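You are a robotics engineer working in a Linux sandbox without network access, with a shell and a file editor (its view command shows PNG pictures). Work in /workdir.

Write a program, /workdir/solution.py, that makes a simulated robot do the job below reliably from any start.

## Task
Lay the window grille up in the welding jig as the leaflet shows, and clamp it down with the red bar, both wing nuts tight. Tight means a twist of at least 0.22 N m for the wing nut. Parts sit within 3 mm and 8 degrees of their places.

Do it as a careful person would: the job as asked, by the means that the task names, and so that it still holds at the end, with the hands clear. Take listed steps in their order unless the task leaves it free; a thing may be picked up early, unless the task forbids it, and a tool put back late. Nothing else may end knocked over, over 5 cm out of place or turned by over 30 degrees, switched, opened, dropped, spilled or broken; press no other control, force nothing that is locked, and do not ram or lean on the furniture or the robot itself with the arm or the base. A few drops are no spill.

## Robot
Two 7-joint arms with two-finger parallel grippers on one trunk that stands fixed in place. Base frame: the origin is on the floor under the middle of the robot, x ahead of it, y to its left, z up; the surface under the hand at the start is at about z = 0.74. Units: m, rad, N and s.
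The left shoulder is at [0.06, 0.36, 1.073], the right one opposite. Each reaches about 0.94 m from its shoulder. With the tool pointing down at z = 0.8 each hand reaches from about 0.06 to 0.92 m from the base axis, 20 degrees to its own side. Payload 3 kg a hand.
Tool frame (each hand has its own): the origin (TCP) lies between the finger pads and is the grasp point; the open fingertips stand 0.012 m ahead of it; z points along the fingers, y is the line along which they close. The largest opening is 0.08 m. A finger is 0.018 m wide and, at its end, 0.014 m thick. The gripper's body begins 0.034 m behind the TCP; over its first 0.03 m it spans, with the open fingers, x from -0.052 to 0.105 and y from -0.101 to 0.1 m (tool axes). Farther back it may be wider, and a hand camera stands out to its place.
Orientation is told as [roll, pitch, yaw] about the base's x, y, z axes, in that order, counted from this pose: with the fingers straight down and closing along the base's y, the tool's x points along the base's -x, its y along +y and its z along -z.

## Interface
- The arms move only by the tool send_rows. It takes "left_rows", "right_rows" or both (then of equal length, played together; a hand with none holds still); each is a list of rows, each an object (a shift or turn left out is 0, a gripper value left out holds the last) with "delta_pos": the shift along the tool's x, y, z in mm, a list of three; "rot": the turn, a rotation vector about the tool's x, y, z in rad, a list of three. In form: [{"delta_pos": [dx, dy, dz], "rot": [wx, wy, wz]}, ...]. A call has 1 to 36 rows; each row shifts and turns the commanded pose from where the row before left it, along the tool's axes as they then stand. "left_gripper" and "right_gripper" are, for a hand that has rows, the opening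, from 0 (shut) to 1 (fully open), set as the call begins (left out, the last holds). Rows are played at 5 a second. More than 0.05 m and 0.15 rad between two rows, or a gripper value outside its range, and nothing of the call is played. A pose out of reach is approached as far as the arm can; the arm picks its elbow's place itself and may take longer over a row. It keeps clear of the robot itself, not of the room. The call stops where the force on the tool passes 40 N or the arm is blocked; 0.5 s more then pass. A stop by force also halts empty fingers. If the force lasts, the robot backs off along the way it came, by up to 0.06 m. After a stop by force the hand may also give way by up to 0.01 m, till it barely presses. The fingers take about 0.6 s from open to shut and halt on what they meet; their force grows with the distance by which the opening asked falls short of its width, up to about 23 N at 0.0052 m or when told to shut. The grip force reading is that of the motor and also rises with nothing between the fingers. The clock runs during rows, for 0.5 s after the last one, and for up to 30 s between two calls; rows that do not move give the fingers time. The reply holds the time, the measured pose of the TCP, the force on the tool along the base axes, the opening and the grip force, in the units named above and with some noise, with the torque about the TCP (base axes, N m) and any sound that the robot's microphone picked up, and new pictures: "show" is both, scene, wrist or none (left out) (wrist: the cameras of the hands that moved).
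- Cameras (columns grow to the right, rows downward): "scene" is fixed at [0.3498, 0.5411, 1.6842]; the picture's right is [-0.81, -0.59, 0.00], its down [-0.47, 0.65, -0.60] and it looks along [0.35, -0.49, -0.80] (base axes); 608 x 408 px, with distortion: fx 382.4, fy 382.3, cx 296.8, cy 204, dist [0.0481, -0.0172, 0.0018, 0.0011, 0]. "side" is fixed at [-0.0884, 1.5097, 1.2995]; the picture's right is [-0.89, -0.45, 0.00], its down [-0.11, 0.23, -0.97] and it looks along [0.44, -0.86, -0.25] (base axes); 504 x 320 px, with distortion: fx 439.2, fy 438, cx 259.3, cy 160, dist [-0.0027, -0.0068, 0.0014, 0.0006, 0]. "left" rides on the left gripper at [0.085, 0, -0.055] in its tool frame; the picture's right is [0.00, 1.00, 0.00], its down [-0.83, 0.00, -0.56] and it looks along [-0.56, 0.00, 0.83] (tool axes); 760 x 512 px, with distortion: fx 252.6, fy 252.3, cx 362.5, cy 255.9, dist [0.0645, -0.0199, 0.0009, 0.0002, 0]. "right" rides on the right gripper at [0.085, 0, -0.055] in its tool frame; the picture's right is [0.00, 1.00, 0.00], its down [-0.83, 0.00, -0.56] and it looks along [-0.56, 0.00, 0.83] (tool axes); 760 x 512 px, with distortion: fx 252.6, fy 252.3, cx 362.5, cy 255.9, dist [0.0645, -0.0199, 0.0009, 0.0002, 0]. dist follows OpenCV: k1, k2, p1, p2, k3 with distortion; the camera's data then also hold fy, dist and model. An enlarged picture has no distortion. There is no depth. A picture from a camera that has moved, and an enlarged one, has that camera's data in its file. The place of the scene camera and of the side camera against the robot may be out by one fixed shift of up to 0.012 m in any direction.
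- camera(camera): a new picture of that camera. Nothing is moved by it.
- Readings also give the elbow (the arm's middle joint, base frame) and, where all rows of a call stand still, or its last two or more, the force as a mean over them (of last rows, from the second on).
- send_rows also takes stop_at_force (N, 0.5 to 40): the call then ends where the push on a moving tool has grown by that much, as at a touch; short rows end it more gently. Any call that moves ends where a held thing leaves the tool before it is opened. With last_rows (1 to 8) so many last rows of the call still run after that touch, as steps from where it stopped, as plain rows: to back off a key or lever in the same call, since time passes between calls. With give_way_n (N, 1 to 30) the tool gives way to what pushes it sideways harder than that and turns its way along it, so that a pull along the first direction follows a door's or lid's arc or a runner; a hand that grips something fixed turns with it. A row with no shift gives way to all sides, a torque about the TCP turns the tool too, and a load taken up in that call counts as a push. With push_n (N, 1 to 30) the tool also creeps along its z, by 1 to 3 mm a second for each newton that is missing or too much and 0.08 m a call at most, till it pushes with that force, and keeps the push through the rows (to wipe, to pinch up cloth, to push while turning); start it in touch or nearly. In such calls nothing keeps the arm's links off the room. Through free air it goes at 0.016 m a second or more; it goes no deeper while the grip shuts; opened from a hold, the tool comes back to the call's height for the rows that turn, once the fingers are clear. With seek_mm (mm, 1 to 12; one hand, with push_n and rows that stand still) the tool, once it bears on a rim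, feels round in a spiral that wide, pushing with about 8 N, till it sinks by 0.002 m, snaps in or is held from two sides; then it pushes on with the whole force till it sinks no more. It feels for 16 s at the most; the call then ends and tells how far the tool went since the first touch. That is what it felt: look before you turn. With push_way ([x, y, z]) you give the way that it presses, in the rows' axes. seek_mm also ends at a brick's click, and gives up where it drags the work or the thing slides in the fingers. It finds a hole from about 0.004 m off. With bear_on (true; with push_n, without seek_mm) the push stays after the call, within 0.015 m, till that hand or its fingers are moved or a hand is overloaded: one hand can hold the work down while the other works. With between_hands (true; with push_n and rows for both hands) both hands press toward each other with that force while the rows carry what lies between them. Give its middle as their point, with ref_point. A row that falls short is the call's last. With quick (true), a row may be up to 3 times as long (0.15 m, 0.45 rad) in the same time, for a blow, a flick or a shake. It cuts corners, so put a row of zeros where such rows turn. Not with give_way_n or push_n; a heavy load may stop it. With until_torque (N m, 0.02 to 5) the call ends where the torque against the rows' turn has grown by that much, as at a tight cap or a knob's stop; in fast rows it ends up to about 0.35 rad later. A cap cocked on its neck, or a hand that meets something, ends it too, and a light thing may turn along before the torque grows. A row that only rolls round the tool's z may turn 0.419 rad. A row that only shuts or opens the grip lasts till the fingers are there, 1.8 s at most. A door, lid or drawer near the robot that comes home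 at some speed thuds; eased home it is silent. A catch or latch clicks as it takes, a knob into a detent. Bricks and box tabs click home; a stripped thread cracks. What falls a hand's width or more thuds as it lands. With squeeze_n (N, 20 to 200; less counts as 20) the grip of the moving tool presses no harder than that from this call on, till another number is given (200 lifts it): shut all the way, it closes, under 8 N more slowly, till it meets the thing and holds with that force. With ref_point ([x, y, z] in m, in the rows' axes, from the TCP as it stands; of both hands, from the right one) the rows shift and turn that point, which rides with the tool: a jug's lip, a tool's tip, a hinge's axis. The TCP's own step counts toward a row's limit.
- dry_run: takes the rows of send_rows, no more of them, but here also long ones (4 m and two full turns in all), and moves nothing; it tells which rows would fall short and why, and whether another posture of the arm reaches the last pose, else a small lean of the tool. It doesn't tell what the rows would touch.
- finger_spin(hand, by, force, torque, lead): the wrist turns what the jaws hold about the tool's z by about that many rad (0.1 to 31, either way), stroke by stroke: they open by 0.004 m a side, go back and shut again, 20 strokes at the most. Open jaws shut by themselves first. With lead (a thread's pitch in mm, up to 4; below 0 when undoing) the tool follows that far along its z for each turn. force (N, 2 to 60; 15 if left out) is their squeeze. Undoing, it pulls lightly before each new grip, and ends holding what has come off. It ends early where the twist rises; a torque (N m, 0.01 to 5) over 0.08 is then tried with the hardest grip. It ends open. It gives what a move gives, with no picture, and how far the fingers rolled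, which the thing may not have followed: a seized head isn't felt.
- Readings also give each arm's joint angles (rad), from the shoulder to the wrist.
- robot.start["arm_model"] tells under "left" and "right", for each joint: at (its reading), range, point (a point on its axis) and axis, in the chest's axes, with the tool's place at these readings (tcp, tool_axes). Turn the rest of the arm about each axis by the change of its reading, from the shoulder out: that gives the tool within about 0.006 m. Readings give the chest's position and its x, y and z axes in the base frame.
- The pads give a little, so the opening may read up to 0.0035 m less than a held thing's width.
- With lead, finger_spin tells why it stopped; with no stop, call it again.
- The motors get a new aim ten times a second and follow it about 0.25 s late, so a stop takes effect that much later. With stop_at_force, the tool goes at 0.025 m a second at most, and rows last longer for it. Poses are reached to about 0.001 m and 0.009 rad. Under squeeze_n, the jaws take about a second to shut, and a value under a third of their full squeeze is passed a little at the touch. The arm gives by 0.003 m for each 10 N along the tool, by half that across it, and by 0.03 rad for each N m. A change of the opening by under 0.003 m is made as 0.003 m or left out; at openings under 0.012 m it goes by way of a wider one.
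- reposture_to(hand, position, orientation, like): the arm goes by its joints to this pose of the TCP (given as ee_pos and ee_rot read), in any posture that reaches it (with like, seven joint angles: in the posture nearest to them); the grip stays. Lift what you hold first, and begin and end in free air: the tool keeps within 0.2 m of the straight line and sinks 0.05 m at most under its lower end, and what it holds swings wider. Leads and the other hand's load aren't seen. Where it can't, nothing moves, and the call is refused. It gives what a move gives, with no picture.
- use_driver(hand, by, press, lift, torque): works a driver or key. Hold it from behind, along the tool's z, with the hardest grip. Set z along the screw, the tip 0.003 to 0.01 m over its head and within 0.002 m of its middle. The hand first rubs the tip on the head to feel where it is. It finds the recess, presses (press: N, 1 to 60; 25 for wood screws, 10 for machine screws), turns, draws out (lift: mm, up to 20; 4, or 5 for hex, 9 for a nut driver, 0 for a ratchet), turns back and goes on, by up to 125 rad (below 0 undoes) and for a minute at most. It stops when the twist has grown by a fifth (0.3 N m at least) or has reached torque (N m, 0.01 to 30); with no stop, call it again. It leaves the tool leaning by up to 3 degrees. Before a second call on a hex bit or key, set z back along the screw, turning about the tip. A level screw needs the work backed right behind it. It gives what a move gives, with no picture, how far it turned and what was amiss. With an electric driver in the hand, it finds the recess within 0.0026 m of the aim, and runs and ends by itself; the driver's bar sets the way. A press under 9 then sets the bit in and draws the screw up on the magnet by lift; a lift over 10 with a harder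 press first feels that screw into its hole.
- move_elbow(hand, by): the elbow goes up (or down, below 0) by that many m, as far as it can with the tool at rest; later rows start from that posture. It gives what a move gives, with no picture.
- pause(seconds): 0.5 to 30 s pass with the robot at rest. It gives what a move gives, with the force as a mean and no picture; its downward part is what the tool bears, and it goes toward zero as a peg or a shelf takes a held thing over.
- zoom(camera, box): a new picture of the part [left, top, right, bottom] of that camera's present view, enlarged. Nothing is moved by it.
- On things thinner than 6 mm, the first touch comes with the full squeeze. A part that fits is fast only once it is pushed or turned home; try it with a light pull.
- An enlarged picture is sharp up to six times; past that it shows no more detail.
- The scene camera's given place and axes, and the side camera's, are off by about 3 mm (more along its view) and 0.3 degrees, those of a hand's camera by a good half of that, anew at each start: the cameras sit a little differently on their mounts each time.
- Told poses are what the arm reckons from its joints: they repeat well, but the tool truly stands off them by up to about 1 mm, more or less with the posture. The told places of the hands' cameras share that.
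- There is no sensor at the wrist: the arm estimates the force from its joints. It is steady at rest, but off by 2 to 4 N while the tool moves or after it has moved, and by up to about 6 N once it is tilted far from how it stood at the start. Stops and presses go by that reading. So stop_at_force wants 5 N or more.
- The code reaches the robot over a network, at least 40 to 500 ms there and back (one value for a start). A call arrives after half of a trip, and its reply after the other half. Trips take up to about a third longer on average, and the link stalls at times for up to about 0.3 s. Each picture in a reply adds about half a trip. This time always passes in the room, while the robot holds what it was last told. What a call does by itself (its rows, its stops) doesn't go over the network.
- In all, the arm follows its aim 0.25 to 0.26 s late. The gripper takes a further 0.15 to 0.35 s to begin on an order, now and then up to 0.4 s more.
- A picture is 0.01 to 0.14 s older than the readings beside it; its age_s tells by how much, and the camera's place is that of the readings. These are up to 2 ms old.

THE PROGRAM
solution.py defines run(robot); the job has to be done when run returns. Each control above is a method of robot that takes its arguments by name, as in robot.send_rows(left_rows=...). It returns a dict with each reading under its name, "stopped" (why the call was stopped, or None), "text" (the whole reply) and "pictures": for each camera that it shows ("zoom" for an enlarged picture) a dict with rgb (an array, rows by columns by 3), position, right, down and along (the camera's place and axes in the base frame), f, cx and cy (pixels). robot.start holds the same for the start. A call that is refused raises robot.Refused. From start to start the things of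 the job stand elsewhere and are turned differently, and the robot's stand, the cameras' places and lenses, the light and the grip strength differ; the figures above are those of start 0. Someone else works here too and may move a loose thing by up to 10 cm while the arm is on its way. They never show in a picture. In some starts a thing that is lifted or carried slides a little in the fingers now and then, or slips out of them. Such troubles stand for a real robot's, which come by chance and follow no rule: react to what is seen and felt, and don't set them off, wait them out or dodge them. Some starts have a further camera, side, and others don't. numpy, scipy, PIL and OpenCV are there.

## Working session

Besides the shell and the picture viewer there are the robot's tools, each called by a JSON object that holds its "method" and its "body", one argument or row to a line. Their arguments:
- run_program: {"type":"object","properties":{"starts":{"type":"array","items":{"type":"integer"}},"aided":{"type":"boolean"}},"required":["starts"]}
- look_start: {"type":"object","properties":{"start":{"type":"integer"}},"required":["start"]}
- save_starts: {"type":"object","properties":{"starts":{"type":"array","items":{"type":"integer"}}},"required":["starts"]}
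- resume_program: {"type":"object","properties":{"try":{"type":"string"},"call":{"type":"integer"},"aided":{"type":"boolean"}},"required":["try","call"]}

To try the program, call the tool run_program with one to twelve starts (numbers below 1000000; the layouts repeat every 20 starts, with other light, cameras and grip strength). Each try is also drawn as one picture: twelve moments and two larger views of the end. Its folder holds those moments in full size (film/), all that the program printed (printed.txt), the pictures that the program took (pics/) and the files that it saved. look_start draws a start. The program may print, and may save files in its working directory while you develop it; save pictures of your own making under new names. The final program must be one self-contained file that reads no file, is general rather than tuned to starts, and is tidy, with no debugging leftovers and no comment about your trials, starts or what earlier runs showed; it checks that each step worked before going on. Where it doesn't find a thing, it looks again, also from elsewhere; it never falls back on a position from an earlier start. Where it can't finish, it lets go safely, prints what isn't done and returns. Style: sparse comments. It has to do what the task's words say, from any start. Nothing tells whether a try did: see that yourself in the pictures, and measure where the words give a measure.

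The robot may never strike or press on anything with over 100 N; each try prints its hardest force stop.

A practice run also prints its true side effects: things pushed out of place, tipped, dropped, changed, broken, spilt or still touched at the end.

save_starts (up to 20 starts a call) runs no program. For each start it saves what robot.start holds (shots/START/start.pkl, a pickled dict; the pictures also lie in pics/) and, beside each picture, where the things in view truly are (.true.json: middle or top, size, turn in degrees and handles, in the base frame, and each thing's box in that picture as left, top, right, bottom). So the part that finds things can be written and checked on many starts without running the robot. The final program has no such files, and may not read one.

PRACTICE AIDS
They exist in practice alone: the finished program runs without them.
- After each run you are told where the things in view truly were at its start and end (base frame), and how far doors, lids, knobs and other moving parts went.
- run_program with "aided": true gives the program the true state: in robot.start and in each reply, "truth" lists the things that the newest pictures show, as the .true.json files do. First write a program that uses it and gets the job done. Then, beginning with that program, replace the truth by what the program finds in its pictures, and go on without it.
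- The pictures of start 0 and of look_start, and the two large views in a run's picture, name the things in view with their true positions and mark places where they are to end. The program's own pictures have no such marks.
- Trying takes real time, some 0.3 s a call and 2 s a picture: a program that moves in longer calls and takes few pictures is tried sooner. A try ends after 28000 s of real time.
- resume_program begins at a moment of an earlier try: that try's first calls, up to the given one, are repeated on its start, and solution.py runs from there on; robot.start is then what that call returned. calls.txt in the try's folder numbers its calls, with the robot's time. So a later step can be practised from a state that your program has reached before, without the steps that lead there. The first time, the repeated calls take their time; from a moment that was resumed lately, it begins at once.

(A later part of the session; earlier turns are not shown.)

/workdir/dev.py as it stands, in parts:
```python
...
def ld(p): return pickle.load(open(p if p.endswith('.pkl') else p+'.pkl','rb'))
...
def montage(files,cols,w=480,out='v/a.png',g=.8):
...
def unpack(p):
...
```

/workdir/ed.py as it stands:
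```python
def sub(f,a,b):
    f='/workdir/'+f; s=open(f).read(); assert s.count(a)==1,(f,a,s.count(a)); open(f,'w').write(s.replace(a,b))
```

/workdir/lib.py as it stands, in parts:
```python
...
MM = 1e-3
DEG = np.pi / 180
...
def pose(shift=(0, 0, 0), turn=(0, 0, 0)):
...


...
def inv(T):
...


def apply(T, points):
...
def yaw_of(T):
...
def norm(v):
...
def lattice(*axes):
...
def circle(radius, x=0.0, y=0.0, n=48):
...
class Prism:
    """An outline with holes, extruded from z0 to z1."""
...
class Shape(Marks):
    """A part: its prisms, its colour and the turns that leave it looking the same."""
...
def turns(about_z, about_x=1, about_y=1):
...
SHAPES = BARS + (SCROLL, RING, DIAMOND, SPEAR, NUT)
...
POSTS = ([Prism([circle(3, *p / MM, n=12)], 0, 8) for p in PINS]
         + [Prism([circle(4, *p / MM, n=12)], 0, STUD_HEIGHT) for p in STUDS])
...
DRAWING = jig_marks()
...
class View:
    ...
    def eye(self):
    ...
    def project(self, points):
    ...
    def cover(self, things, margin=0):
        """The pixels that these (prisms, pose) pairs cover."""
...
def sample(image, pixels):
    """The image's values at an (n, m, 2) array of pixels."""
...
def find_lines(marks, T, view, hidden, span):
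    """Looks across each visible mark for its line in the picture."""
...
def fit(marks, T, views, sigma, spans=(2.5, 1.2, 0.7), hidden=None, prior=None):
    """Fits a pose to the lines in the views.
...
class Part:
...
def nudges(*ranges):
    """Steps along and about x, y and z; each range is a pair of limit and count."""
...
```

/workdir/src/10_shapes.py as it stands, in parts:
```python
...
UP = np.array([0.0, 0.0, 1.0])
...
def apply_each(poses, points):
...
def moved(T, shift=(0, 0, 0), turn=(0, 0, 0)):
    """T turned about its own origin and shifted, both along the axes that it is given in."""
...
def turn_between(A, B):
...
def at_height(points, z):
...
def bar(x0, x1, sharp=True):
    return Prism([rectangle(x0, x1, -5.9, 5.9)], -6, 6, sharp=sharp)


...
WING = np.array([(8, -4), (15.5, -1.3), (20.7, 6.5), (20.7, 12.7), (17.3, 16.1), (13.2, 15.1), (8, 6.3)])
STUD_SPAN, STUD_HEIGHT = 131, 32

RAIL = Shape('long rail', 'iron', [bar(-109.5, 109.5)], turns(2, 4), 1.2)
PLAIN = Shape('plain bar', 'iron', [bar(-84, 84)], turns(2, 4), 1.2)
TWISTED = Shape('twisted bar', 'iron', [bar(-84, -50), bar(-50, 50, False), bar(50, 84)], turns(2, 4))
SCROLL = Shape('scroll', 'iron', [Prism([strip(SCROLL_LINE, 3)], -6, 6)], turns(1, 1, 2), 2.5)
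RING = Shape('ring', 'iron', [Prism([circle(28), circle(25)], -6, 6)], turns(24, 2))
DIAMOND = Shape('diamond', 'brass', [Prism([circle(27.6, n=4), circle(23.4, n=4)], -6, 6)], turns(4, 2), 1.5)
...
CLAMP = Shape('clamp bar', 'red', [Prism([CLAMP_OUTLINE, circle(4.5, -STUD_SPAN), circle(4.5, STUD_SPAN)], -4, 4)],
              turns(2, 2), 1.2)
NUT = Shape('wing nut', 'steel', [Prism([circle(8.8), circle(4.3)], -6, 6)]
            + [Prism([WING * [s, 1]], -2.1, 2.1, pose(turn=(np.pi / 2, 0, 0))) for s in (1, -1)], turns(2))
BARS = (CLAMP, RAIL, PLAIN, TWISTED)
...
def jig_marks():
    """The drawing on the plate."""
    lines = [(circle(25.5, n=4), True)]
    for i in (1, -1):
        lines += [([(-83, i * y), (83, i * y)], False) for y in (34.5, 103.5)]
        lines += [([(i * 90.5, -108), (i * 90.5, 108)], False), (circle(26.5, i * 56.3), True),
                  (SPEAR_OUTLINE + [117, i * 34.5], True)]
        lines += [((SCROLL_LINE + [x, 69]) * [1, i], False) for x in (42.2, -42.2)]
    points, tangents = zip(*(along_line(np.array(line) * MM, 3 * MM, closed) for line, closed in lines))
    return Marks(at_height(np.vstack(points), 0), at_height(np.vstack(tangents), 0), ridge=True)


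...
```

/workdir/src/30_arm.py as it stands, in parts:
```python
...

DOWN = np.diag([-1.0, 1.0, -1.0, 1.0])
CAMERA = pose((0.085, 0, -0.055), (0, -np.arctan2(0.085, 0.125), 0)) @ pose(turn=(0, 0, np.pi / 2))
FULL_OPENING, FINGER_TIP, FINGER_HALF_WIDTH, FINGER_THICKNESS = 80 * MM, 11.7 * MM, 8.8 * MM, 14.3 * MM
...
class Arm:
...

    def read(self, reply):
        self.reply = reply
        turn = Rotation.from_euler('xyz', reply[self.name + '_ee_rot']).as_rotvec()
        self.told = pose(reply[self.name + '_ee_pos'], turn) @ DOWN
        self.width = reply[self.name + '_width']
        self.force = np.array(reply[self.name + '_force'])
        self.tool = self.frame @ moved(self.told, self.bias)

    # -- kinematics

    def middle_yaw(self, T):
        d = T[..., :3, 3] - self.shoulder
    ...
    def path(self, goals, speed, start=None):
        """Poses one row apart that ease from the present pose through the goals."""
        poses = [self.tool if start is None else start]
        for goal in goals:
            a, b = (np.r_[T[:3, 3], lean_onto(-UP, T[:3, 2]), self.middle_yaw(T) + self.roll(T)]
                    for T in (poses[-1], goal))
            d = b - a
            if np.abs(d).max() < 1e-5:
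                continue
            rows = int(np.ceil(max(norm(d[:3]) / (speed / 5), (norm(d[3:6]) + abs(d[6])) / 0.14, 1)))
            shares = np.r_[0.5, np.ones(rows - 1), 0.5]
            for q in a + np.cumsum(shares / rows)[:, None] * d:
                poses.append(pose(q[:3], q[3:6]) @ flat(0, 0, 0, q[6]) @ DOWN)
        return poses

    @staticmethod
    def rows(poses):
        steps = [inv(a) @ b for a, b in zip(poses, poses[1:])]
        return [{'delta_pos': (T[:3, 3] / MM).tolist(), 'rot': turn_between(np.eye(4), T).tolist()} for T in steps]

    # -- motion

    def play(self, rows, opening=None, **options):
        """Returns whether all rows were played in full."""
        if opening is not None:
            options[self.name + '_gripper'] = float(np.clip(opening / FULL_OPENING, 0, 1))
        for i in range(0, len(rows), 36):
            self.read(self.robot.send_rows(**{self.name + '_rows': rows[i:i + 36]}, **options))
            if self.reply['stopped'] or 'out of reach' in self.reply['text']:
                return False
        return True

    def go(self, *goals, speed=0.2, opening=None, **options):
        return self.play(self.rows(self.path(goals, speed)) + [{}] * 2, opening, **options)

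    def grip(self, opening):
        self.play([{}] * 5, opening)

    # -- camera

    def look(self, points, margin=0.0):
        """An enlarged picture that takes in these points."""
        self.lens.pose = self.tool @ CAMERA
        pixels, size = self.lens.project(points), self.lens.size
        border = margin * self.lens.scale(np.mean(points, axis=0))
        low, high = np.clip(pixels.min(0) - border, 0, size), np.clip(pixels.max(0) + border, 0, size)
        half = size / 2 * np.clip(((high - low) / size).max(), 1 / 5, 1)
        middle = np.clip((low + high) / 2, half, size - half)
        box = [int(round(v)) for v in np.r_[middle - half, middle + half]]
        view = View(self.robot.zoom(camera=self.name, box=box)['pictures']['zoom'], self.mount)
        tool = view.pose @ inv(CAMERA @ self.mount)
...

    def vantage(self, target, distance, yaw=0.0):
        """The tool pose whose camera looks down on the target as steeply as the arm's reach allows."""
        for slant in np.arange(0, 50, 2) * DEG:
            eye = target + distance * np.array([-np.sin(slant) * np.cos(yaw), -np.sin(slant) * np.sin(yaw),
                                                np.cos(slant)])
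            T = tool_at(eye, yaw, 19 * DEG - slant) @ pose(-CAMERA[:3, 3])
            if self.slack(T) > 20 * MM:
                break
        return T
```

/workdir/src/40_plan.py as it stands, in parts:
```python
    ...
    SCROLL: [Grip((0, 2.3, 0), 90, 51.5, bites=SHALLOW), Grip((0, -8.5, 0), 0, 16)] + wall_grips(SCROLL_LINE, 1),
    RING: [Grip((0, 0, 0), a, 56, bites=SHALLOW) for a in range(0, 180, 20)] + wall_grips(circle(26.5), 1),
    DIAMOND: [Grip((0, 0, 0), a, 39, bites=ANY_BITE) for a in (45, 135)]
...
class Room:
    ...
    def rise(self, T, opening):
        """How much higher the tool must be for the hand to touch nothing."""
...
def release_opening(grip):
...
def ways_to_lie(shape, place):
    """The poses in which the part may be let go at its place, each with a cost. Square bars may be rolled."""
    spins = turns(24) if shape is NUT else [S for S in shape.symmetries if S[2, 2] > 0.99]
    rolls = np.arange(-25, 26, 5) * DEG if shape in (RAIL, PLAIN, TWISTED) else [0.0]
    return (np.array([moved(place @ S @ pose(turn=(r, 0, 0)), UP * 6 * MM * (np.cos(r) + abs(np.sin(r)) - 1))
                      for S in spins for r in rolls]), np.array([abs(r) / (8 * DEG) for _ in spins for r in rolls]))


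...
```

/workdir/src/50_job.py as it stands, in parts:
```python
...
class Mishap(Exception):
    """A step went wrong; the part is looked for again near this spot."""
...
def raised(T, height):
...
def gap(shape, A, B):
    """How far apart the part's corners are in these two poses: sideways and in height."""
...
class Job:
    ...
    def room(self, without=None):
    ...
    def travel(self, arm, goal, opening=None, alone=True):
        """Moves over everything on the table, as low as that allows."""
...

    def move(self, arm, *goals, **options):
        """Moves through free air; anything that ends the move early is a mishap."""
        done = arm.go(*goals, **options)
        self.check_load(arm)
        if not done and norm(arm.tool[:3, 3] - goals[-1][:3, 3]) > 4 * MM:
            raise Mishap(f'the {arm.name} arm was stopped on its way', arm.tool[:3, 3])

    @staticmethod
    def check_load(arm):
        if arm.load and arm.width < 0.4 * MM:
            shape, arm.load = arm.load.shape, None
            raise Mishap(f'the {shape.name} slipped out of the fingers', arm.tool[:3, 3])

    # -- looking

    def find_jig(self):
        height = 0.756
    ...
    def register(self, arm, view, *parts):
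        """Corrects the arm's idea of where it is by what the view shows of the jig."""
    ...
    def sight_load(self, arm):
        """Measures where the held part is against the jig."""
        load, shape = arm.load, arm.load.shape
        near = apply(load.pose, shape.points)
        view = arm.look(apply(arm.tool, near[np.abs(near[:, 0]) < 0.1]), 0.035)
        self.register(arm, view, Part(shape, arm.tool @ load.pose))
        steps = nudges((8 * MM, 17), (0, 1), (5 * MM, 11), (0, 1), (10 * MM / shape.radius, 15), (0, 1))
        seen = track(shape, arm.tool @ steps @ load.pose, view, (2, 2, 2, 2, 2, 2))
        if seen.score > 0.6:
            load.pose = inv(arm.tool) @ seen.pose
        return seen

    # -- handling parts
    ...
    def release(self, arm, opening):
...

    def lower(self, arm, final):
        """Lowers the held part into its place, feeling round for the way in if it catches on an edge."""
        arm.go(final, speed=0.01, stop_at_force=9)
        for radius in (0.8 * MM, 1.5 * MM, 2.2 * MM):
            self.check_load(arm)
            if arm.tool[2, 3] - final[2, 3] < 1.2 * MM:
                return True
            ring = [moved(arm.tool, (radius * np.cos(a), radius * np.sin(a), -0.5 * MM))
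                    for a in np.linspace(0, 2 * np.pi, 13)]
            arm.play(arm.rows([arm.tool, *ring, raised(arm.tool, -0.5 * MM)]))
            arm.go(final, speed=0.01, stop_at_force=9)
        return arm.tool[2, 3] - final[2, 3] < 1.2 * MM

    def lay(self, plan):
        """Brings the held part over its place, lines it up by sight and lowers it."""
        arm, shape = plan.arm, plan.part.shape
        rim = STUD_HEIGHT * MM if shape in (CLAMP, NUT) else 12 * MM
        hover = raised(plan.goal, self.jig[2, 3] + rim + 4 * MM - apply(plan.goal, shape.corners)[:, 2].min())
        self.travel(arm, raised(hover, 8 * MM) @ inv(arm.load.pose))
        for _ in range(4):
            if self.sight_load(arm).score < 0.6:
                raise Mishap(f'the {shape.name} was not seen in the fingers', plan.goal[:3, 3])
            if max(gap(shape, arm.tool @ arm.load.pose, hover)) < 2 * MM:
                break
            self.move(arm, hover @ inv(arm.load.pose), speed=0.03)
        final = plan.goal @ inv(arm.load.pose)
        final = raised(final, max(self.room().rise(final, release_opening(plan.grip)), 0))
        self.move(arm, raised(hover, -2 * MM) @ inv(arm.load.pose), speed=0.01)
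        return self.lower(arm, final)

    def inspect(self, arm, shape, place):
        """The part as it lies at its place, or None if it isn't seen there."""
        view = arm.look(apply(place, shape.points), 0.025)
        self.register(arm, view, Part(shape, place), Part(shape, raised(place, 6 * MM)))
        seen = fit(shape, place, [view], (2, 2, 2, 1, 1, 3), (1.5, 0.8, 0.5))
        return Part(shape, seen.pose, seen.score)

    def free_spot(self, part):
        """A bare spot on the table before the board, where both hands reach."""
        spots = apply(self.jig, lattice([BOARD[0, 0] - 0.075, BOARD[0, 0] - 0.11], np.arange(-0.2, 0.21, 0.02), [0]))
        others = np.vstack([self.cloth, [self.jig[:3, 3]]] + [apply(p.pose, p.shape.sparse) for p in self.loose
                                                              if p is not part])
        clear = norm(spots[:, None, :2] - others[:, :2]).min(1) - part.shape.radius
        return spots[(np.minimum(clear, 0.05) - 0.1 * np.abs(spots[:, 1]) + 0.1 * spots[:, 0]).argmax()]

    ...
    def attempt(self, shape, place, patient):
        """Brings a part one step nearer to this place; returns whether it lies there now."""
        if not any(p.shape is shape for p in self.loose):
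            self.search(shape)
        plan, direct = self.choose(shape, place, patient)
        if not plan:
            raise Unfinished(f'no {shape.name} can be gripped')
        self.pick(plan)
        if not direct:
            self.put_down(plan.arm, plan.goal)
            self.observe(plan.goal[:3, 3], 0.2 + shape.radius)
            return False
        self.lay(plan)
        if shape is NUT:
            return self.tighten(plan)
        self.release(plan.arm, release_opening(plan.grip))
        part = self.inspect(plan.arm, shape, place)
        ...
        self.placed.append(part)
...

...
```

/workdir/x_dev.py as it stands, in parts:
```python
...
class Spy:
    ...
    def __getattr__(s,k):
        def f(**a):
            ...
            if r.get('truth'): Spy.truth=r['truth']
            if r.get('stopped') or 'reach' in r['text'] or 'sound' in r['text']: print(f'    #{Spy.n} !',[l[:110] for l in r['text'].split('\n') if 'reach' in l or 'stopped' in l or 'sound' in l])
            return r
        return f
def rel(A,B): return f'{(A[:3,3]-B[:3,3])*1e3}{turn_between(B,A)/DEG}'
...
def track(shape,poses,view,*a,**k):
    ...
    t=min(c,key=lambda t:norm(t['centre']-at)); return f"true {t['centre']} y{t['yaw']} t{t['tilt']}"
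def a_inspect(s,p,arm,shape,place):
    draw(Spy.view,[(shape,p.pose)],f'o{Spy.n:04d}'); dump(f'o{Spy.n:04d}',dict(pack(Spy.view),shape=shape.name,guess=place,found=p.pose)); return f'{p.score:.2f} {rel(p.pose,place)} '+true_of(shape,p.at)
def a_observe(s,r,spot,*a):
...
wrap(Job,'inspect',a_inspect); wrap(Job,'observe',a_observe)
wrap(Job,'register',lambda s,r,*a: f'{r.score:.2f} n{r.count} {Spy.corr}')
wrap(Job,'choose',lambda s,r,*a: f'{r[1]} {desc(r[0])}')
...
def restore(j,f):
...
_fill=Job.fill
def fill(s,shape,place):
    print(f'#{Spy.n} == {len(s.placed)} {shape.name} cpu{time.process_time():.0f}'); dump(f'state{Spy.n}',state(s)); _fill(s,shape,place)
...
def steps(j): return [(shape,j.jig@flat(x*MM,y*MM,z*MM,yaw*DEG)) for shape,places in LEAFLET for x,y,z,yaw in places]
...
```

```bash
cd /workdir; grep -v register runs/013_start0/printed.txt | cut -c1-130 | sed -n 1,75p
```

```text
#59 == 1 long rail cpu1
  #59 choose True l c1.3 at[723.  338.3 754.9] t0 g-18/90/12 o24 tcp8 p10 roll0 sl113
  #62 track 0.93 [-0.3 -1.5 -0. ][ 0.  -0.  -0.3]
  #65 grip 11.8
  #68 track 0.98 [ 0.   0.8 -2.5][2.2 0.1 0.1]
  #70 track 0.96 [-0.  -0.   0.1][ 0.  0. -0.]
  #72 lower True [ 0.4  0.4 -0. ][-0.2 -0.2 -0. ] F[ 2.3  0.4 -2.2] w11.8 partz 9.7
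  #75 inspect 0.92 [ 0.1  0.2 -0.8][0.2 0.6 0.1] true [0.617, -0.025, 0.762] y180.0 t0
#75 == 2 plain bar cpu2
  #75 choose True l c1.2 at[722.9 266.5 755.2] t0 g-24/90/12 o24 tcp9 p20 roll0 sl20
  #77 track 0.91 [-0.2 -1.6 -0. ][ 0. -0.  0.]
  #80 grip 11.8
  #84 track 0.86 [ 0.3 -0.1 -3.3][-0.  -2.4 -0. ]
  #86 track 0.94 [-0.5  0.  -3. ][0.  2.5 0.2]
  #88 track 0.87 [ 0.4 -0.2 -0.3][ 0.  -0.2  0.1]
  #90 lower True [-0.6  0.4  1. ][ 0.   0.6 -0.2] F[ 2.9 -0.1  0.4] w11.8 partz 7.3
  #93 inspect 0.86 [0.2 1.2 0.9][ 0.4  0.1 -0.5] true [0.706, -0.127, 0.768] y89.0 t4
#93 == 3 plain bar cpu4
  #93 choose True l c0.5 at[723.7 228.1 755.1] t0 g-18/90/12 o24 tcp8 p10 roll0 sl79
  #95 track 0.81 [-0.9  0.7 -0. ][0.  0.  0.1]
  #98 grip 11.8
  #101 track 1.00 [-0.1 -0.1 -3.1][0.1 1.3 0.1]
  #103 track 0.98 [-0.1  0.1 -0.2][0.2 0.6 0. ]
  #105 lower True [ 0.1  0.  -0.6][0.  0.  0.1] F[ 1.7  0.6 -2. ] w11.8 partz 5.4
  #108 inspect 0.84 [ 0.4  0.  -0.8][-0.1 -0.2 -0.2] true [0.707, 0.079, 0.762] y-90.0 t0
#108 == 4 twisted bar cpu5
  #108 choose True l c0.0 at[723.6 192.8 755.2] t0 g0/90/12 o24 tcp7 p-0 roll0 sl30
  #110 track 0.71 [-0.2  0.2  0. ][-0.  -0.   0.1]
  #113 grip 11.8
  #116 track 0.87 [-0.3  0.1 -1.2][ 0.1  2.  -0. ]
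  #118 track 0.87 [-1.9 -0.2  1.7][ 0.1 -1.2 -0.2]
  #120 track 0.81 [ 2.1  0.  -0. ][-0.1 -0.1  0. ]
    #122 ! ['stopped in row 9 (left hand): the force on the tool changed by as much as was asked; the commanded pose now li']
  #124 lower True [-0.6  0.3  0.4][-0.1  0.1  0.1] F[ 1.2 -1.4  0.3] w11.8 partz 6.6
  #127 inspect 0.79 [-0.4  0.3 -0.1][-0.1  0.3 -0. ] true [0.706, -0.059, 0.762] y-90.0 t0
#127 == 5 twisted bar cpu6
  #127 choose True l c0.0 at[723.6 156.6 755.2] t0 g0/90/12 o24 tcp7 p-0 roll0 sl65
  #129 track 0.84 [-0.2  0.3  0. ][-0.  -0.   0.2]
  #132 grip 11.8
  #135 track 0.84 [-1.9  0.  -1.9][0.1 1.3 0.1]
  #137 track 0.67 [ 1.  -0.3 -0.8][-0.2  1.5 -0.2]
  #139 track 0.84 [0.3 0.2 1.7][-0.3 -2.   0.1]
  #141 track 0.71 [-0.2 -0.1 -1.2][-0.1  1.1 -0.1]
  #144 lower True [ 0.  -0.6  0.6][0.4 0.1 0.1] F[ 1.6 -1.  -0.4] w11.8 partz 6.6
  #147 inspect 0.85 [ 0.3 -0.2  0.7][-0.7  0.5 -0.1] true [0.707, 0.01, 0.762] y-90.0 t0
#147 == 6 scroll cpu7
  #147 choose True r c0.9 at[ 822.2 -321.   754.8] t0 g0/0/16 o19 tcp7 p-0 roll0 sl59
  #150 track 0.98 [-0.5  0.  -0. ][-0.  0.  0.]
  #153 grip 15.6
  #156 track 0.94 [ 0.1  0.6 -0.2][0.5 0.1 0. ]
  #158 track 0.95 [-0.  -0.1  0. ][-0.2 -0.1 -0.2]
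    #160 ! ['stopped in row 7 (right hand): the force on the tool changed by as much as was asked; the commanded pose now l']
  #162 lower True [0.2 0.3 0.8][-0.   0.   0.3] F[-2.3  0.9 -2.5] w15.8 partz 6.8
  #165 inspect 0.93 [ 0.3  0.1 -0.6][ 0.3 -0.1  0.2] true [0.75, -0.094, 0.762] y90.0 t0
#165 == 7 scroll cpu9
  #165 choose True r c0.9 at[ 708.1 -235.3  755. ] t0 g0/0/16 o19 tcp7 p-0 roll0 sl136
  #167 track 0.95 [-0.6  0.9 -0.1][ 0.  -0.  -0.1]
  #170 grip 15.6
  #173 track 0.95 [ 0.  -0.2 -0.8][0.5 0.1 0.1]
  #175 track 0.93 [ 0.  -0.1  0.2][-1.1  0.6 -0.1]
  #177 track 0.96 [-0.1  0.   0.6][-2.7  1.5 -0.7]
  #179 track 0.89 [-0.1 -0.   0.4][-2.3  1.5 -0.2]
    #182 ! ['stopped in row 5 (right hand): the force on the tool changed by as much as was asked; the commanded pose now l']
    #184 ! ['stopped in row 5 (right hand): the force on the tool changed by as much as was asked; the commanded pose now l']
  #186 lower True [-0.8  0.3  1.1][-0.  -0.3 -0.2] F[ 1.2 -0.4  1.1] w17.3 partz 8.7
  #189 inspect 0.87 [-0.7  0.1 -1.3][ 0.4 -0.1 -0.1] true [0.664, -0.094, 0.762] y90.0 t0
#189 == 8 scroll cpu10
  #189 choose True r c1.4 at[ 822.1 -235.1  754.8] t0 g0/90/52 o64 tcp13 p-5 roll0 sl17
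  #191 track 0.85 [ 0.3  0.7 -0.1][ 0.   0.  -0.2]
  #194 grip 50.6
  #197 track 0.85 [ 1.  -0.1 -1.1][-0.2 -0.1  0.7]
  #199 track 0.89 [-0.1  0.   0. ][0. 0. 0.]
  #201 lower True [0.4 0.2 0.3][0.3 0.1 0.2] F[ 0.1 -0.8 -2.6] w50.6 partz 12.5
  #204 inspect 0.95 [ 0.3 -0.1 -0.7][ 0.2 -0.4 -0.2] true [0.749, 0.044, 0.762] y-90.0 t0
#204 == 9 scroll cpu11
```

```bash
cd /workdir; python3 -c "
from dev import *
montage([f'runs/013_start0/o{n:04d}.jpg' for n in (101,86,93,137,235,179)],2,760)"
```

```text
(no output)
```

View /workdir/v/a.png

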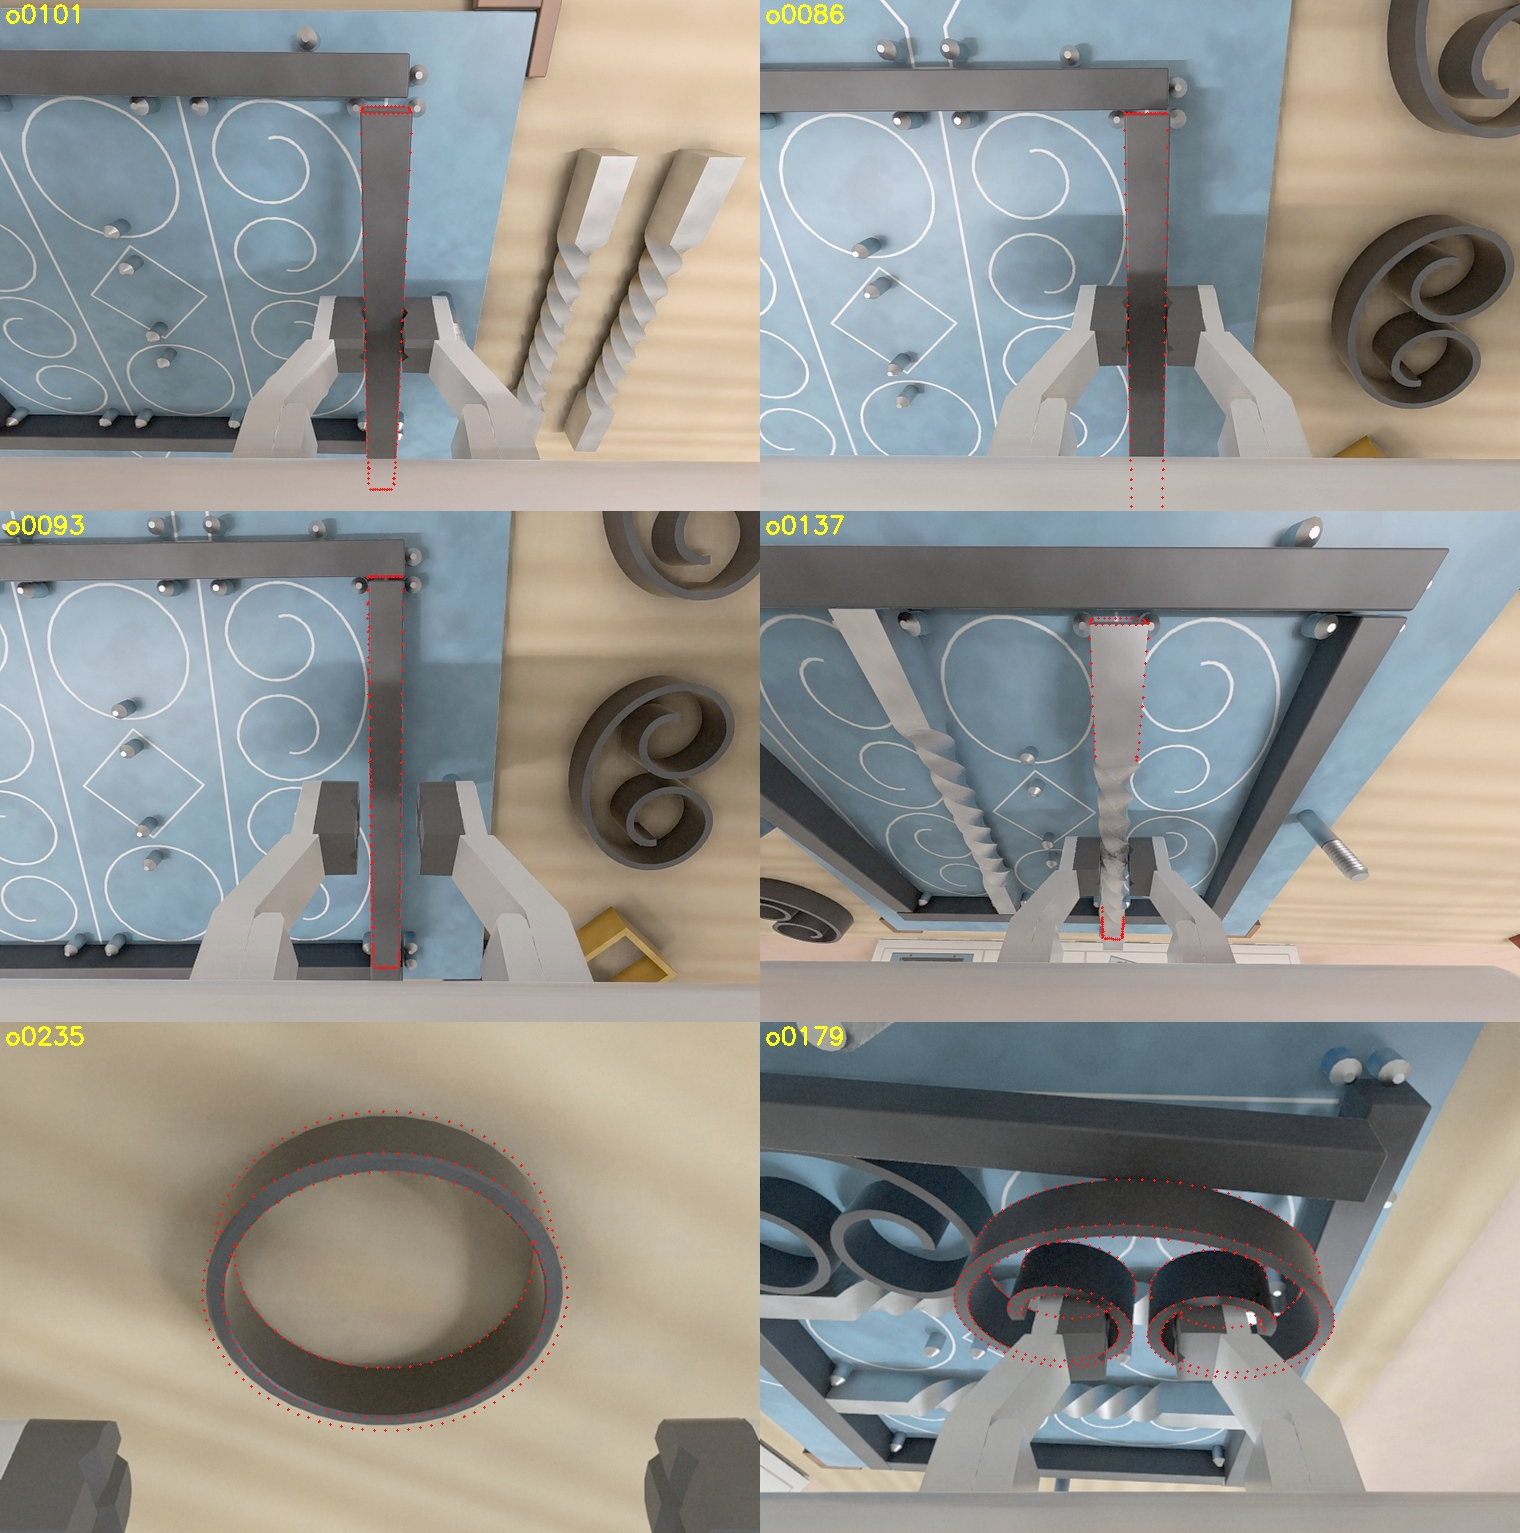

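```bash
cd /workdir; export OMP_NUM_THREADS=1 OPENBLAS_NUM_THREADS=1; cat > t5.py <<'EOF'
from dev import ld,unpack,montage,gam
from lib import *
np.set_printoptions(precision=2,suppress=True,linewidth=200)
R='runs/013_start0/'
J=ld(R+'state232')['jig']; print(J[:3,3],yaw_of(J)/DEG)
ims=[]
def rectif(v,T,xs,ys,z):
    P=lattice(xs,ys,[z]).reshape(len(xs),len(ys),3)
    return sample(v.rgb,v.project(apply(T,P*MM)))
for n in (75,108,127,62,95):
    d=ld(R+f'o{n:04d}'); v=unpack(d); T=d['guess'].copy(); T[:2,3]=d['found'][:2,3]
    e=apply(inv(T),v.eye)/MM; print(n,d['shape'],'eye',e,'z',T[2,3])
    for x in np.sign(e[0])*np.array([75,58,30]):
        ys=np.arange(-9,9,.05); p=rectif(v,T,np.arange(x-3,x+3,.2),ys,6).mean(0)
        out=[]
        for q in (p,np.log(p+20)):
            g=norm(np.gradient(cv2.GaussianBlur(q,(1,0),0.1,sigmaY=3),axis=0)); a=g[:150].argmax(); b=210+g[210:].argmax(); out.append(ys[b]-ys[a])
        print('  x',x,'width',np.array(out))
d=ld(R+'o0235'); v=unpack(d)
for ro,ri in [(28,25),(27.6,24.6),(27.5,24.5),(27.3,24.3),(27.3,24.5),(27.2,24.4),(27.1,24.3),(27,24)]:
    S=Shape('r','iron',[Prism([circle(ro),circle(ri)],-6,6)],turns(1)); f=fit(S,d['found'],[v],(3,3,3,.02,.02,1),(1,.5,.3))
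    L=find_lines(S,f.pose,v,v.hidden,.5*MM); ok=L.strength>.5
    print(ro,ri,f.pose[:3,3]*1e3,round(f.score,2),np.median(np.abs(L.offset/L.scale)[ok])/MM)
EOF
python3 t5.py; python3 -c "
import json
for t in json.load(open('shots/0/pics/000_scene.true.json')): print(t if isinstance(t,str) else {k:t[k] for k in t if k in('name','size')})"
```

```text
[ 0.71 -0.02  0.76] 0.0846254691824922
75 long rail eye [ 95.28   1.1  121.43] z 0.7613246238845689
  x 75.0 width [13.35 13.3 ]
  x 58.0 width [13.25 13.1 ]
  x 30.0 width [13.55 11.75]
108 plain bar eye [-96.19  -1.61 118.11] z 0.7613244571114297
  x -75.0 width [11.45 11.5 ]
  x -58.0 width [11.4  11.35]
  x -30.0 width [11.35 11.25]
127 twisted bar eye [-87.39  -1.61 101.46] z 0.7613241276511392
  x -75.0 width [11.9  11.95]
  x -58.0 width [12.05 12.05]
  x -30.0 width [11.1  9.3]
62 long rail eye [-93.12  -0.19 112.2 ] z 0.7549220020612251
  x -75.0 width [11.5  11.55]
  x -58.0 width [11.6 11.6]
  x -30.0 width [14.75 11.95]
95 plain bar eye [-92.74  -2.24 111.65] z 0.75513571701575
  x -75.0 width [11.45 11.45]
  x -58.0 width [11.45 11.45]
  x -30.0 width [11.45 11.4 ]
28 25 [ 722.8  -320.64  753.44] 0.72 0.1366517601708981
27.6 24.6 [ 722.11 -321.01  754.05] 0.77 0.070287751711567
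27.5 24.5 [ 721.82 -321.16  754.43] 0.77 0.0845189590866506
27.3 24.3 [ 721.29 -321.42  755.08] 0.75 0.0720002741932691
27.3 24.5 [ 721.37 -321.38  755.1 ] 0.83 0.09021939005092708
27.2 24.4 [ 721.08 -321.52  755.47] 0.82 0.09256399348784689
27.1 24.3 [ 720.79 -321.66  755.8 ] 0.79 0.09243575516697211
27 24 [ 721.41 -321.36  755.78] 0.68 0.13827589302670545
time_s
things
```

```bash
cd /workdir; export OMP_NUM_THREADS=1 OPENBLAS_NUM_THREADS=1; cat > t5.py <<'EOF'
from dev import ld,unpack,montage,gam
from lib import *
np.set_printoptions(precision=2,suppress=True,linewidth=200)
R='runs/013_start0/'
st=ld(R+'state232'); J=st['jig']; N={s.name:s for s in SHAPES}
placed=[Part(N[n],T) for n,T,s in st['placed']]
views={}
for n in (75,93,108,127,147,165,189,204,232):
    d=ld(R+f'o{n:04d}'); v=unpack(d)
    k=(75,93,108,127,147,165,189,204,232).index(n)+2
    h=v.hidden|v.cover([(p.shape.prisms,p.pose) for p in placed[:k]]+[(POSTS,J)],4)
    f=fit(DRAWING,J,[v],(3,3,3,.03,.03,.3),hidden=[h]); print(n,round(f.score,2),f.count,(f.pose[:3,3]-J[:3,3])*1e3, apply(inv(J),v.eye)*1e3)
    v.pose=J@inv(f.pose)@v.pose; views[n]=v
for i,ns in [(0,(93,108,127,147)),(1,(75,93,108,127,147)),(4,(127,147,165,189)),(6,(165,189,204,232)),(7,(189,204,232)),(8,(204,232))]:
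    p=placed[i]; f=fit(p.shape,p.pose,[views[n] for n in ns],(2,2,2,.3,.3,2),(1.5,.8,.5)); print(p.shape.name,apply(inv(J),f.pose[:3,3])*1e3,round(f.score,2))
EOF
python3 t5.py; python3 -c "
import json
for t in json.load(open('shots/0/pics/000_scene.true.json'))['things']: print({k:t[k] for k in t if k in('name','size')})"
```

```text
75 1.0 584 [ 0.02 -0.01 -0.03] [-91.48  95.47 127.43]
93 1.0 418 [ 0.03 -0.02  0.04] [  84.27 -102.42  143.77]
108 1.0 404 [ 0.11 -0.09 -0.18] [-95.83 101.9  124.11]
127 0.99 488 [ 0.39  0.15 -0.5 ] [-87.81 -35.83 107.46]
147 0.97 397 [ 0.63 -0.14 -0.64] [-89.33  31.9  107.11]
165 0.99 90 [-0.09  0.09 -0.16] [  42.91 -146.64  111.75]
189 1.0 43 [ 0.01  0.28 -0.63] [ -45.12 -152.9   102.94]
204 1.0 105 [ 0.11 -0.14 -0.24] [-49.01  70.83 116.36]
232 1.0 25 [ 0.11 -0.14 -0.06] [-44.02 147.21 110.23]
long rail [90.17 -0.13  5.63] 0.73
long rail [-90.76   0.23   4.78] 0.77
twisted bar [ -0.65 -34.24   5.62] 0.79
scroll [ 42.63 -69.     5.61] 0.9
scroll [-43.11 -69.04   5.24] 0.87
scroll [42.39 69.02  5.45] 0.93
{'name': 'long rail', 'size': [0.012, 0.219, 0.012]}
{'name': 'long rail', 'size': [0.012, 0.219, 0.012]}
{'name': 'plain bar', 'size': [0.012, 0.168, 0.012]}
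{'name': 'plain bar', 'size': [0.012, 0.168, 0.012]}
{'name': 'twisted bar', 'size': [0.012, 0.168, 0.012]}
{'name': 'twisted bar', 'size': [0.012, 0.168, 0.012]}
{'name': 'iron scroll', 'size': [0.056, 0.083, 0.012]}
{'name': 'iron scroll', 'size': [0.056, 0.083, 0.012]}
{'name': 'iron scroll', 'size': [0.056, 0.083, 0.012]}
{'name': 'iron scroll', 'size': [0.056, 0.083, 0.012]}
{'name': 'iron ring', 'size': [0.056, 0.056, 0.012]}
{'name': 'iron ring', 'size': [0.056, 0.056, 0.012]}
{'name': 'brass diamond', 'size': [0.055, 0.055, 0.012]}
{'name': 'brass spear tip', 'size': [0.024, 0.04, 0.012]}
{'name': 'brass spear tip', 'size': [0.024, 0.04, 0.012]}
{'name': 'clamp bar', 'size': [0.022, 0.284, 0.008]}
```

```bash
cd /workdir; grep -h -o "stopped in row.*\|.*out of reach.*\|.*fingers rolled.*\|.*strokes.*" runs/00*/printed.txt | cut -c1-330 | sed 's/[0-9]\+/N/g' | sort | uniq -c | sort -rn | head -12; sed -n 1,200p runs/007*/solution.py | grep -n "finger_spin"; grep -n "finger_spin" -A6 runs/007*/solution.py | head -30; tail -25 runs/007*/printed.txt | cut -c1-250
```

```text
      2 stopped in row N (right hand): the torque grew by the amount asked; the commanded pose is now the measured one
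      2 stopped in row N (right hand): the force on the tool changed by as much as was asked; the commanded pose now lies on the row's line, as far along as the tool got
      1 strokes: N
      1 stopped in row N (left hand): the force on the tool changed by as much as was asked; the commanded pose now lies on the row's line, as far along as the tool got [N.N N.N N.N]
      1 right hand out of reach, approached as far as the arm can: row N (row N: the arm is stretched; short by N.N m and N.N rad)
      1 fingers rolled: N.N
962:    R.read(robot.finger_spin(hand='right',by=12,lead=1.25,torque=.3)); st('spin'); print(R.reply['text'])
963-    R.grip(.06); R.look(apply(R.tool@H,NUT.corners),.02)
964-    R.go(moved(R.tool,UP*.06))
turn [  -0.4  -129.56   22.71] [-2.4 -0.5  5.2] [0.05, 0.32, 0.21] 40.1 None
spin [   0.51 -131.23   21.12] [-0.8 -0.7 -0.6] [0.32, 0.01, 0.21] 61.0 None
time: 145.4
left_ee_pos: [0.35, 0.5491, 1.0484]
left_ee_rot: [0.0, -0.002, 0.002]
left_force: [2.3, 0.8, -1.2]
left_mean force: [2.31, 0.76, -1.24]
left_torque: [-0.26, 0.3, -0.02]
left_width: 0.0
left_grasp_force: 17.6
left_joint angles: [-0.148, -0.667, -0.41, 2.709, -0.284, 1.073, -0.339]
left_elbow: [-0.0792, 0.3729, 1.3681]
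right_ee_pos: [0.7068, -0.1553, 0.7888]
right_ee_rot: [0.0, -0.014, -0.567]
right_force: [-0.8, -0.7, -0.6]
right_mean force: [-0.64, -0.46, -0.54]
right_torque: [0.32, 0.01, 0.21]
right_width: 0.061
right_grasp_force: 0.1
right_joint angles: [0.4, 0.784, -0.099, 1.674, 0.096, 0.679, 0.822]
right_elbow: [0.3222, -0.2581, 1.2389]
chest position: [-0.0001, 0.0, 1.0731]
chest axes: [[1.0, 0.0, 0.0], [0.0, 1.0, 0.0], [0.0, 0.0, 1.0]]
fingers rolled: 12.008
strokes: 5
```

```bash
cd /workdir; python3 - <<'EOF'
from ed import sub
sub('src/10_shapes.py',"circle(28), circle(25)","circle(27.5), circle(24.5)")
sub('src/10_shapes.py',"-5.9, 5.9","-5.85, 5.85")
sub('src/10_shapes.py',"at_height(np.vstack(points), 0), at","at_height(np.vstack(points), 0.5 * MM), at")
sub('src/40_plan.py',"circle(26.5)","circle(26)")
sub('src/30_arm.py','''    def read(self, reply):
''','''    def read(self, reply, steps=None):
        """Takes in a reply. The aim is the commanded pose, which the arm misses a little each time."""
''')
sub('src/30_arm.py','''        self.tool = self.frame @ moved(self.told, self.bias)

''','''        self.tool = self.frame @ moved(self.told, self.bias)
        aim = functools.reduce(np.matmul, steps, self.aim) if steps else self.told
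        self.aim = moved(aim, (self.told - aim)[:3, 3] / 4, turn_between(aim, self.told) / 4)

''')
sub('src/30_arm.py','''        poses = [self.tool if start is None else start]''','''        poses = [self.frame @ moved(self.aim, self.bias) if start is None else start]''')
s=open('src/30_arm.py').read()
a=s.index("    @staticmethod\n    def rows"); b=s.index("    # -- camera")
s=s[:a]+'''    # -- motion

    def play(self, steps, opening=None, **options):
        """Returns whether all steps were played in full."""
        if opening is not None:
            options[self.name + '_gripper'] = float(np.clip(opening / FULL_OPENING, 0, 1))
        for batch in (steps[i:i + 36] for i in range(0, len(steps), 36)):
            rows = [{'delta_pos': (T[:3, 3] / MM).tolist(), 'rot': turn_between(STILL, T).tolist()} for T in batch]
            reply = self.robot.send_rows(**{self.name + '_rows': rows}, **options)
            whole = not reply['stopped'] and 'out of reach' not in reply['text']
            self.read(reply, batch if whole else None)
            if not whole:
                return False
        return True

    def go(self, *goals, speed=0.2, opening=None, **options):
        poses = self.path(goals, speed)
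        return self.play([inv(a) @ b for a, b in zip(poses, poses[1:])] + [STILL] * 2, opening, **options)

    def grip(self, opening):
        self.play([STILL] * 5, opening)

'''+s[b:]
s=s.replace("DOWN = np.diag([-1.0, 1.0, -1.0, 1.0])","STILL, DOWN = np.eye(4), np.diag([-1.0, 1.0, -1.0, 1.0])")
s=s.replace("def vantage(self, target, distance, yaw=0.0):","def vantage(self, target, distance, yaw=0.0, least_slant=0):").replace("np.arange(0, 50, 2) * DEG","np.arange(least_slant, 50, 2) * DEG")
s=s.replace('''            shares = np.r_[0.5, np.ones(rows - 1), 0.5]
''','''            shares = np.r_[0.5, np.ones(rows - 1), 0.5] if rows > 1 else np.ones(1)
''')
open('src/30_arm.py','w').write(s)

s=open('src/50_job.py').read()
a=s.index("    def lower(self"); b=s.index("    def free_spot")
s=s[:a]+'''    def lower(self, arm, final):
        """Lowers the held part into its place, feeling round for the way in if it catches on an edge."""
        for radius in (0, 0.8 * MM, 1.5 * MM, 2.2 * MM):
            if radius:
                pressed = raised(final, arm.tool[2, 3] - final[2, 3] - 0.7 * MM)
                arm.go(*[moved(pressed, (*p, 0)) for p in circle(radius, n=14)], pressed, speed=0.01)
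            arm.go(final, speed=0.01, stop_at_force=9)
            self.check_load(arm)
            if arm.tool[2, 3] - final[2, 3] < 1.5 * MM:
                return True
        return False

    def heel_in(self, arm, goal):
        """Puts one end of a bar down between the rails, presses it against its rail and lowers the other end."""
        heel = np.sign(apply(inv(goal) @ arm.tool, CAMERA[:3, 3])[0]) * goal[:3, 0]
        stages = [(-2.5, 20, 3), (-2.5, 11, 3), (1.3, 11, 3), (1.3, 6.5, 0), (0, 6.5, 0)]
        arm.go(*[moved(goal, (heel * along + UP * up) * MM, np.cross(UP, heel) * tilt * DEG) @ inv(arm.load.pose)
                 for along, up, tilt in stages], speed=0.01, stop_at_force=25)

    def lay(self, plan):
        """Brings the held part over its place, lines it up by sight and lowers it."""
        arm, shape = plan.arm, plan.part.shape
        rim = STUD_HEIGHT * MM if shape in (CLAMP, NUT) else 12 * MM
        hover = raised(plan.goal, self.jig[2, 3] + rim + 5 * MM - apply(plan.goal, shape.corners)[:, 2].min())
        self.travel(arm, raised(hover, 6 * MM) @ inv(arm.load.pose))
        for _ in range(4):
            if self.sight_load(arm).score < 0.6:
                raise Mishap(f'the {shape.name} was not seen in the fingers', plan.goal[:3, 3])
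            settled = max(gap(shape, arm.tool @ arm.load.pose, hover)) < 2.5 * MM
            self.move(arm, hover @ inv(arm.load.pose), speed=0.03)
            if settled:
                break
        if shape in (PLAIN, TWISTED):
            self.heel_in(arm, plan.goal)
        final = plan.goal @ inv(arm.load.pose)
        return self.lower(arm, raised(final, max(self.room().rise(final, release_opening(plan.grip)), 0)))

    def inspect(self, arm, shape, place):
        """Looks aslant at a place. Returns the part as it lies there, and whether it is seated."""
        self.travel(arm, arm.vantage(place[:3, 3], 0.24, -arm.side * 45 * DEG, 34), FULL_OPENING)
        view = arm.look(apply(place, shape.points), 0.025)
        self.register(arm, view, Part(shape, place), Part(shape, raised(place, 6 * MM)))
        seated = fit(shape, place, [view], (1, 1, 0.05, 0.02, 0.02, 2), (1.2, 0.8, 0.5))
        lean = (np.arctan2(7 * MM, shape.high[i]) for i in (1, 0))
        poses = place @ nudges((1.5 * MM, 3), (1.5 * MM, 3), (12 * MM, 17), *[(a, 9) for a in lean], (0, 1))
        heights = apply_each(inv(place) @ poses, shape.corners)[..., 2] - shape.corners[:, 2]
        poses = poses[(heights.min(1) > -MM) & (heights.max(1) > 4 * MM) & (heights.max(1) < 15 * MM)]
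        proud = track(shape, poses, view, (1, 1, 0.1, 1, 1, 2))
        if seated.score > max(proud.score, 0.5) and gap(shape, seated.pose, place)[0] < 2.5 * MM:
            return Part(shape, seated.pose, seated.score), True
        return Part(shape, proud.pose, proud.score), False

    def tighten(self, arm):
        """Spins the nut in the fingers down its stud; returns whether it got tight on the clamp."""
        arm.load = None
        for _ in range(3):
            arm.read(self.robot.finger_spin(hand=arm.name, by=31, lead=1.4, torque=0.35))
            print(arm.reply['text'][-250:], arm.reply['stopped'], apply(inv(self.jig), arm.tool[:3, 3]) * 1e3)
            if arm.reply['fingers rolled'] < 30:
                break

'''+s[b:]
a=s.index("        self.lay(plan)\n"); b=s.index("    def fill(")
s=s[:a]+'''        entered = self.lay(plan)
        if shape in (CLAMP, NUT) and not entered:
            raise Mishap(f'the {shape.name} did not go over the stud', place[:3, 3])
        if shape is NUT:
            self.tighten(plan.arm)
        self.release(plan.arm, max(release_opening(plan.grip), plan.arm.width))
        part, seated = self.inspect(plan.arm, shape, place)
        if not seated:
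            self.loose.append(part)
            raise Mishap(f'the {shape.name} does not sit in its place', place[:3, 3])
        self.placed.append(part)
        return True

'''+s[b:]
s=s.replace('''        steps = nudges((8 * MM, 17), (0, 1), (5 * MM, 11), (0, 1), (10 * MM / shape.radius, 15), (0, 1))
        seen = track(shape, arm.tool @ steps @ load.pose, view, (2, 2, 2, 2, 2, 2))
''','''        steps = nudges((8 * MM, 17), (0, 1), (5 * MM, 11), (0, 1), (10 * MM / shape.radius, 15), (0, 1))
        seen = track(shape, arm.tool @ steps @ load.pose, view, (2, 2, 2, 2, 2, 2))
        if shape in BARS:
            level = track(shape, (arm.tool @ load.pose)[None], view, (2, 2, 0.05, 0.05, 0.05, 2))
            seen = level if level.score > seen.score - 0.15 else seen
''')
open('src/50_job.py','w').write(s)
sub('src/40_plan.py','''    spins = turns(24) if shape is NUT else [S for S in shape.symmetries if S[2, 2] > 0.99]
''','''    spins = [S for S in shape.symmetries if S[2, 2] > 0.99]
    if shape is NUT:
        spins = [moved(S, UP * THREAD_TRAVEL) for S in turns(24)]
''')
sub('src/10_shapes.py','STUD_SPAN, STUD_HEIGHT = 131, 32\n','STUD_SPAN, STUD_HEIGHT = 131, 32\nTHREAD_TRAVEL = 6 * MM\n')
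s=open('x_dev.py').read()
s=s.replace("def a_inspect(s,p,arm,shape,place):\n","def a_inspect(s,r,arm,shape,place):\n    p=r[0]\n").replace("return f'{p.score:.2f} {rel(p.pose,place)} '","return f'{r[1]} {p.score:.2f} {rel(p.pose,place)} '")
s=s.replace("""print(f'    #{Spy.n} !',[l[:110] for l in r['text'].split('\\n') if 'reach' in l or 'stopped' in l or 'sound' in l])""","""print(f'    #{Spy.n} !',[l.replace('the force on the tool changed by as much as was asked','touch').split('; the comm')[0][:130] for l in r['text'].split('\\n') if 'reach' in l or 'stopped' in l or 'sound' in l])""")
s=s.replace("f'{r.score:.2f} n{r.count} {Spy.corr}')","f'{r.score:.2f} n{r.count} {rel(r.pose,s.jig)}' if r.score<.7 or r.count<80 or norm(r.pose[:3,3]-s.jig[:3,3])>.0015 else '')")
open('x_dev.py','w').write(s)
EOF
cat x_dev.py - > x_test.py <<'EOF'
def run(robot):
    j=Job(Spy(robot)); restore(j,'/workdir/runs/010_start0/state57.pkl')
    go(j,1,18,2)
EOF
sh build.sh x_test.py
```

```text
(no output)
```

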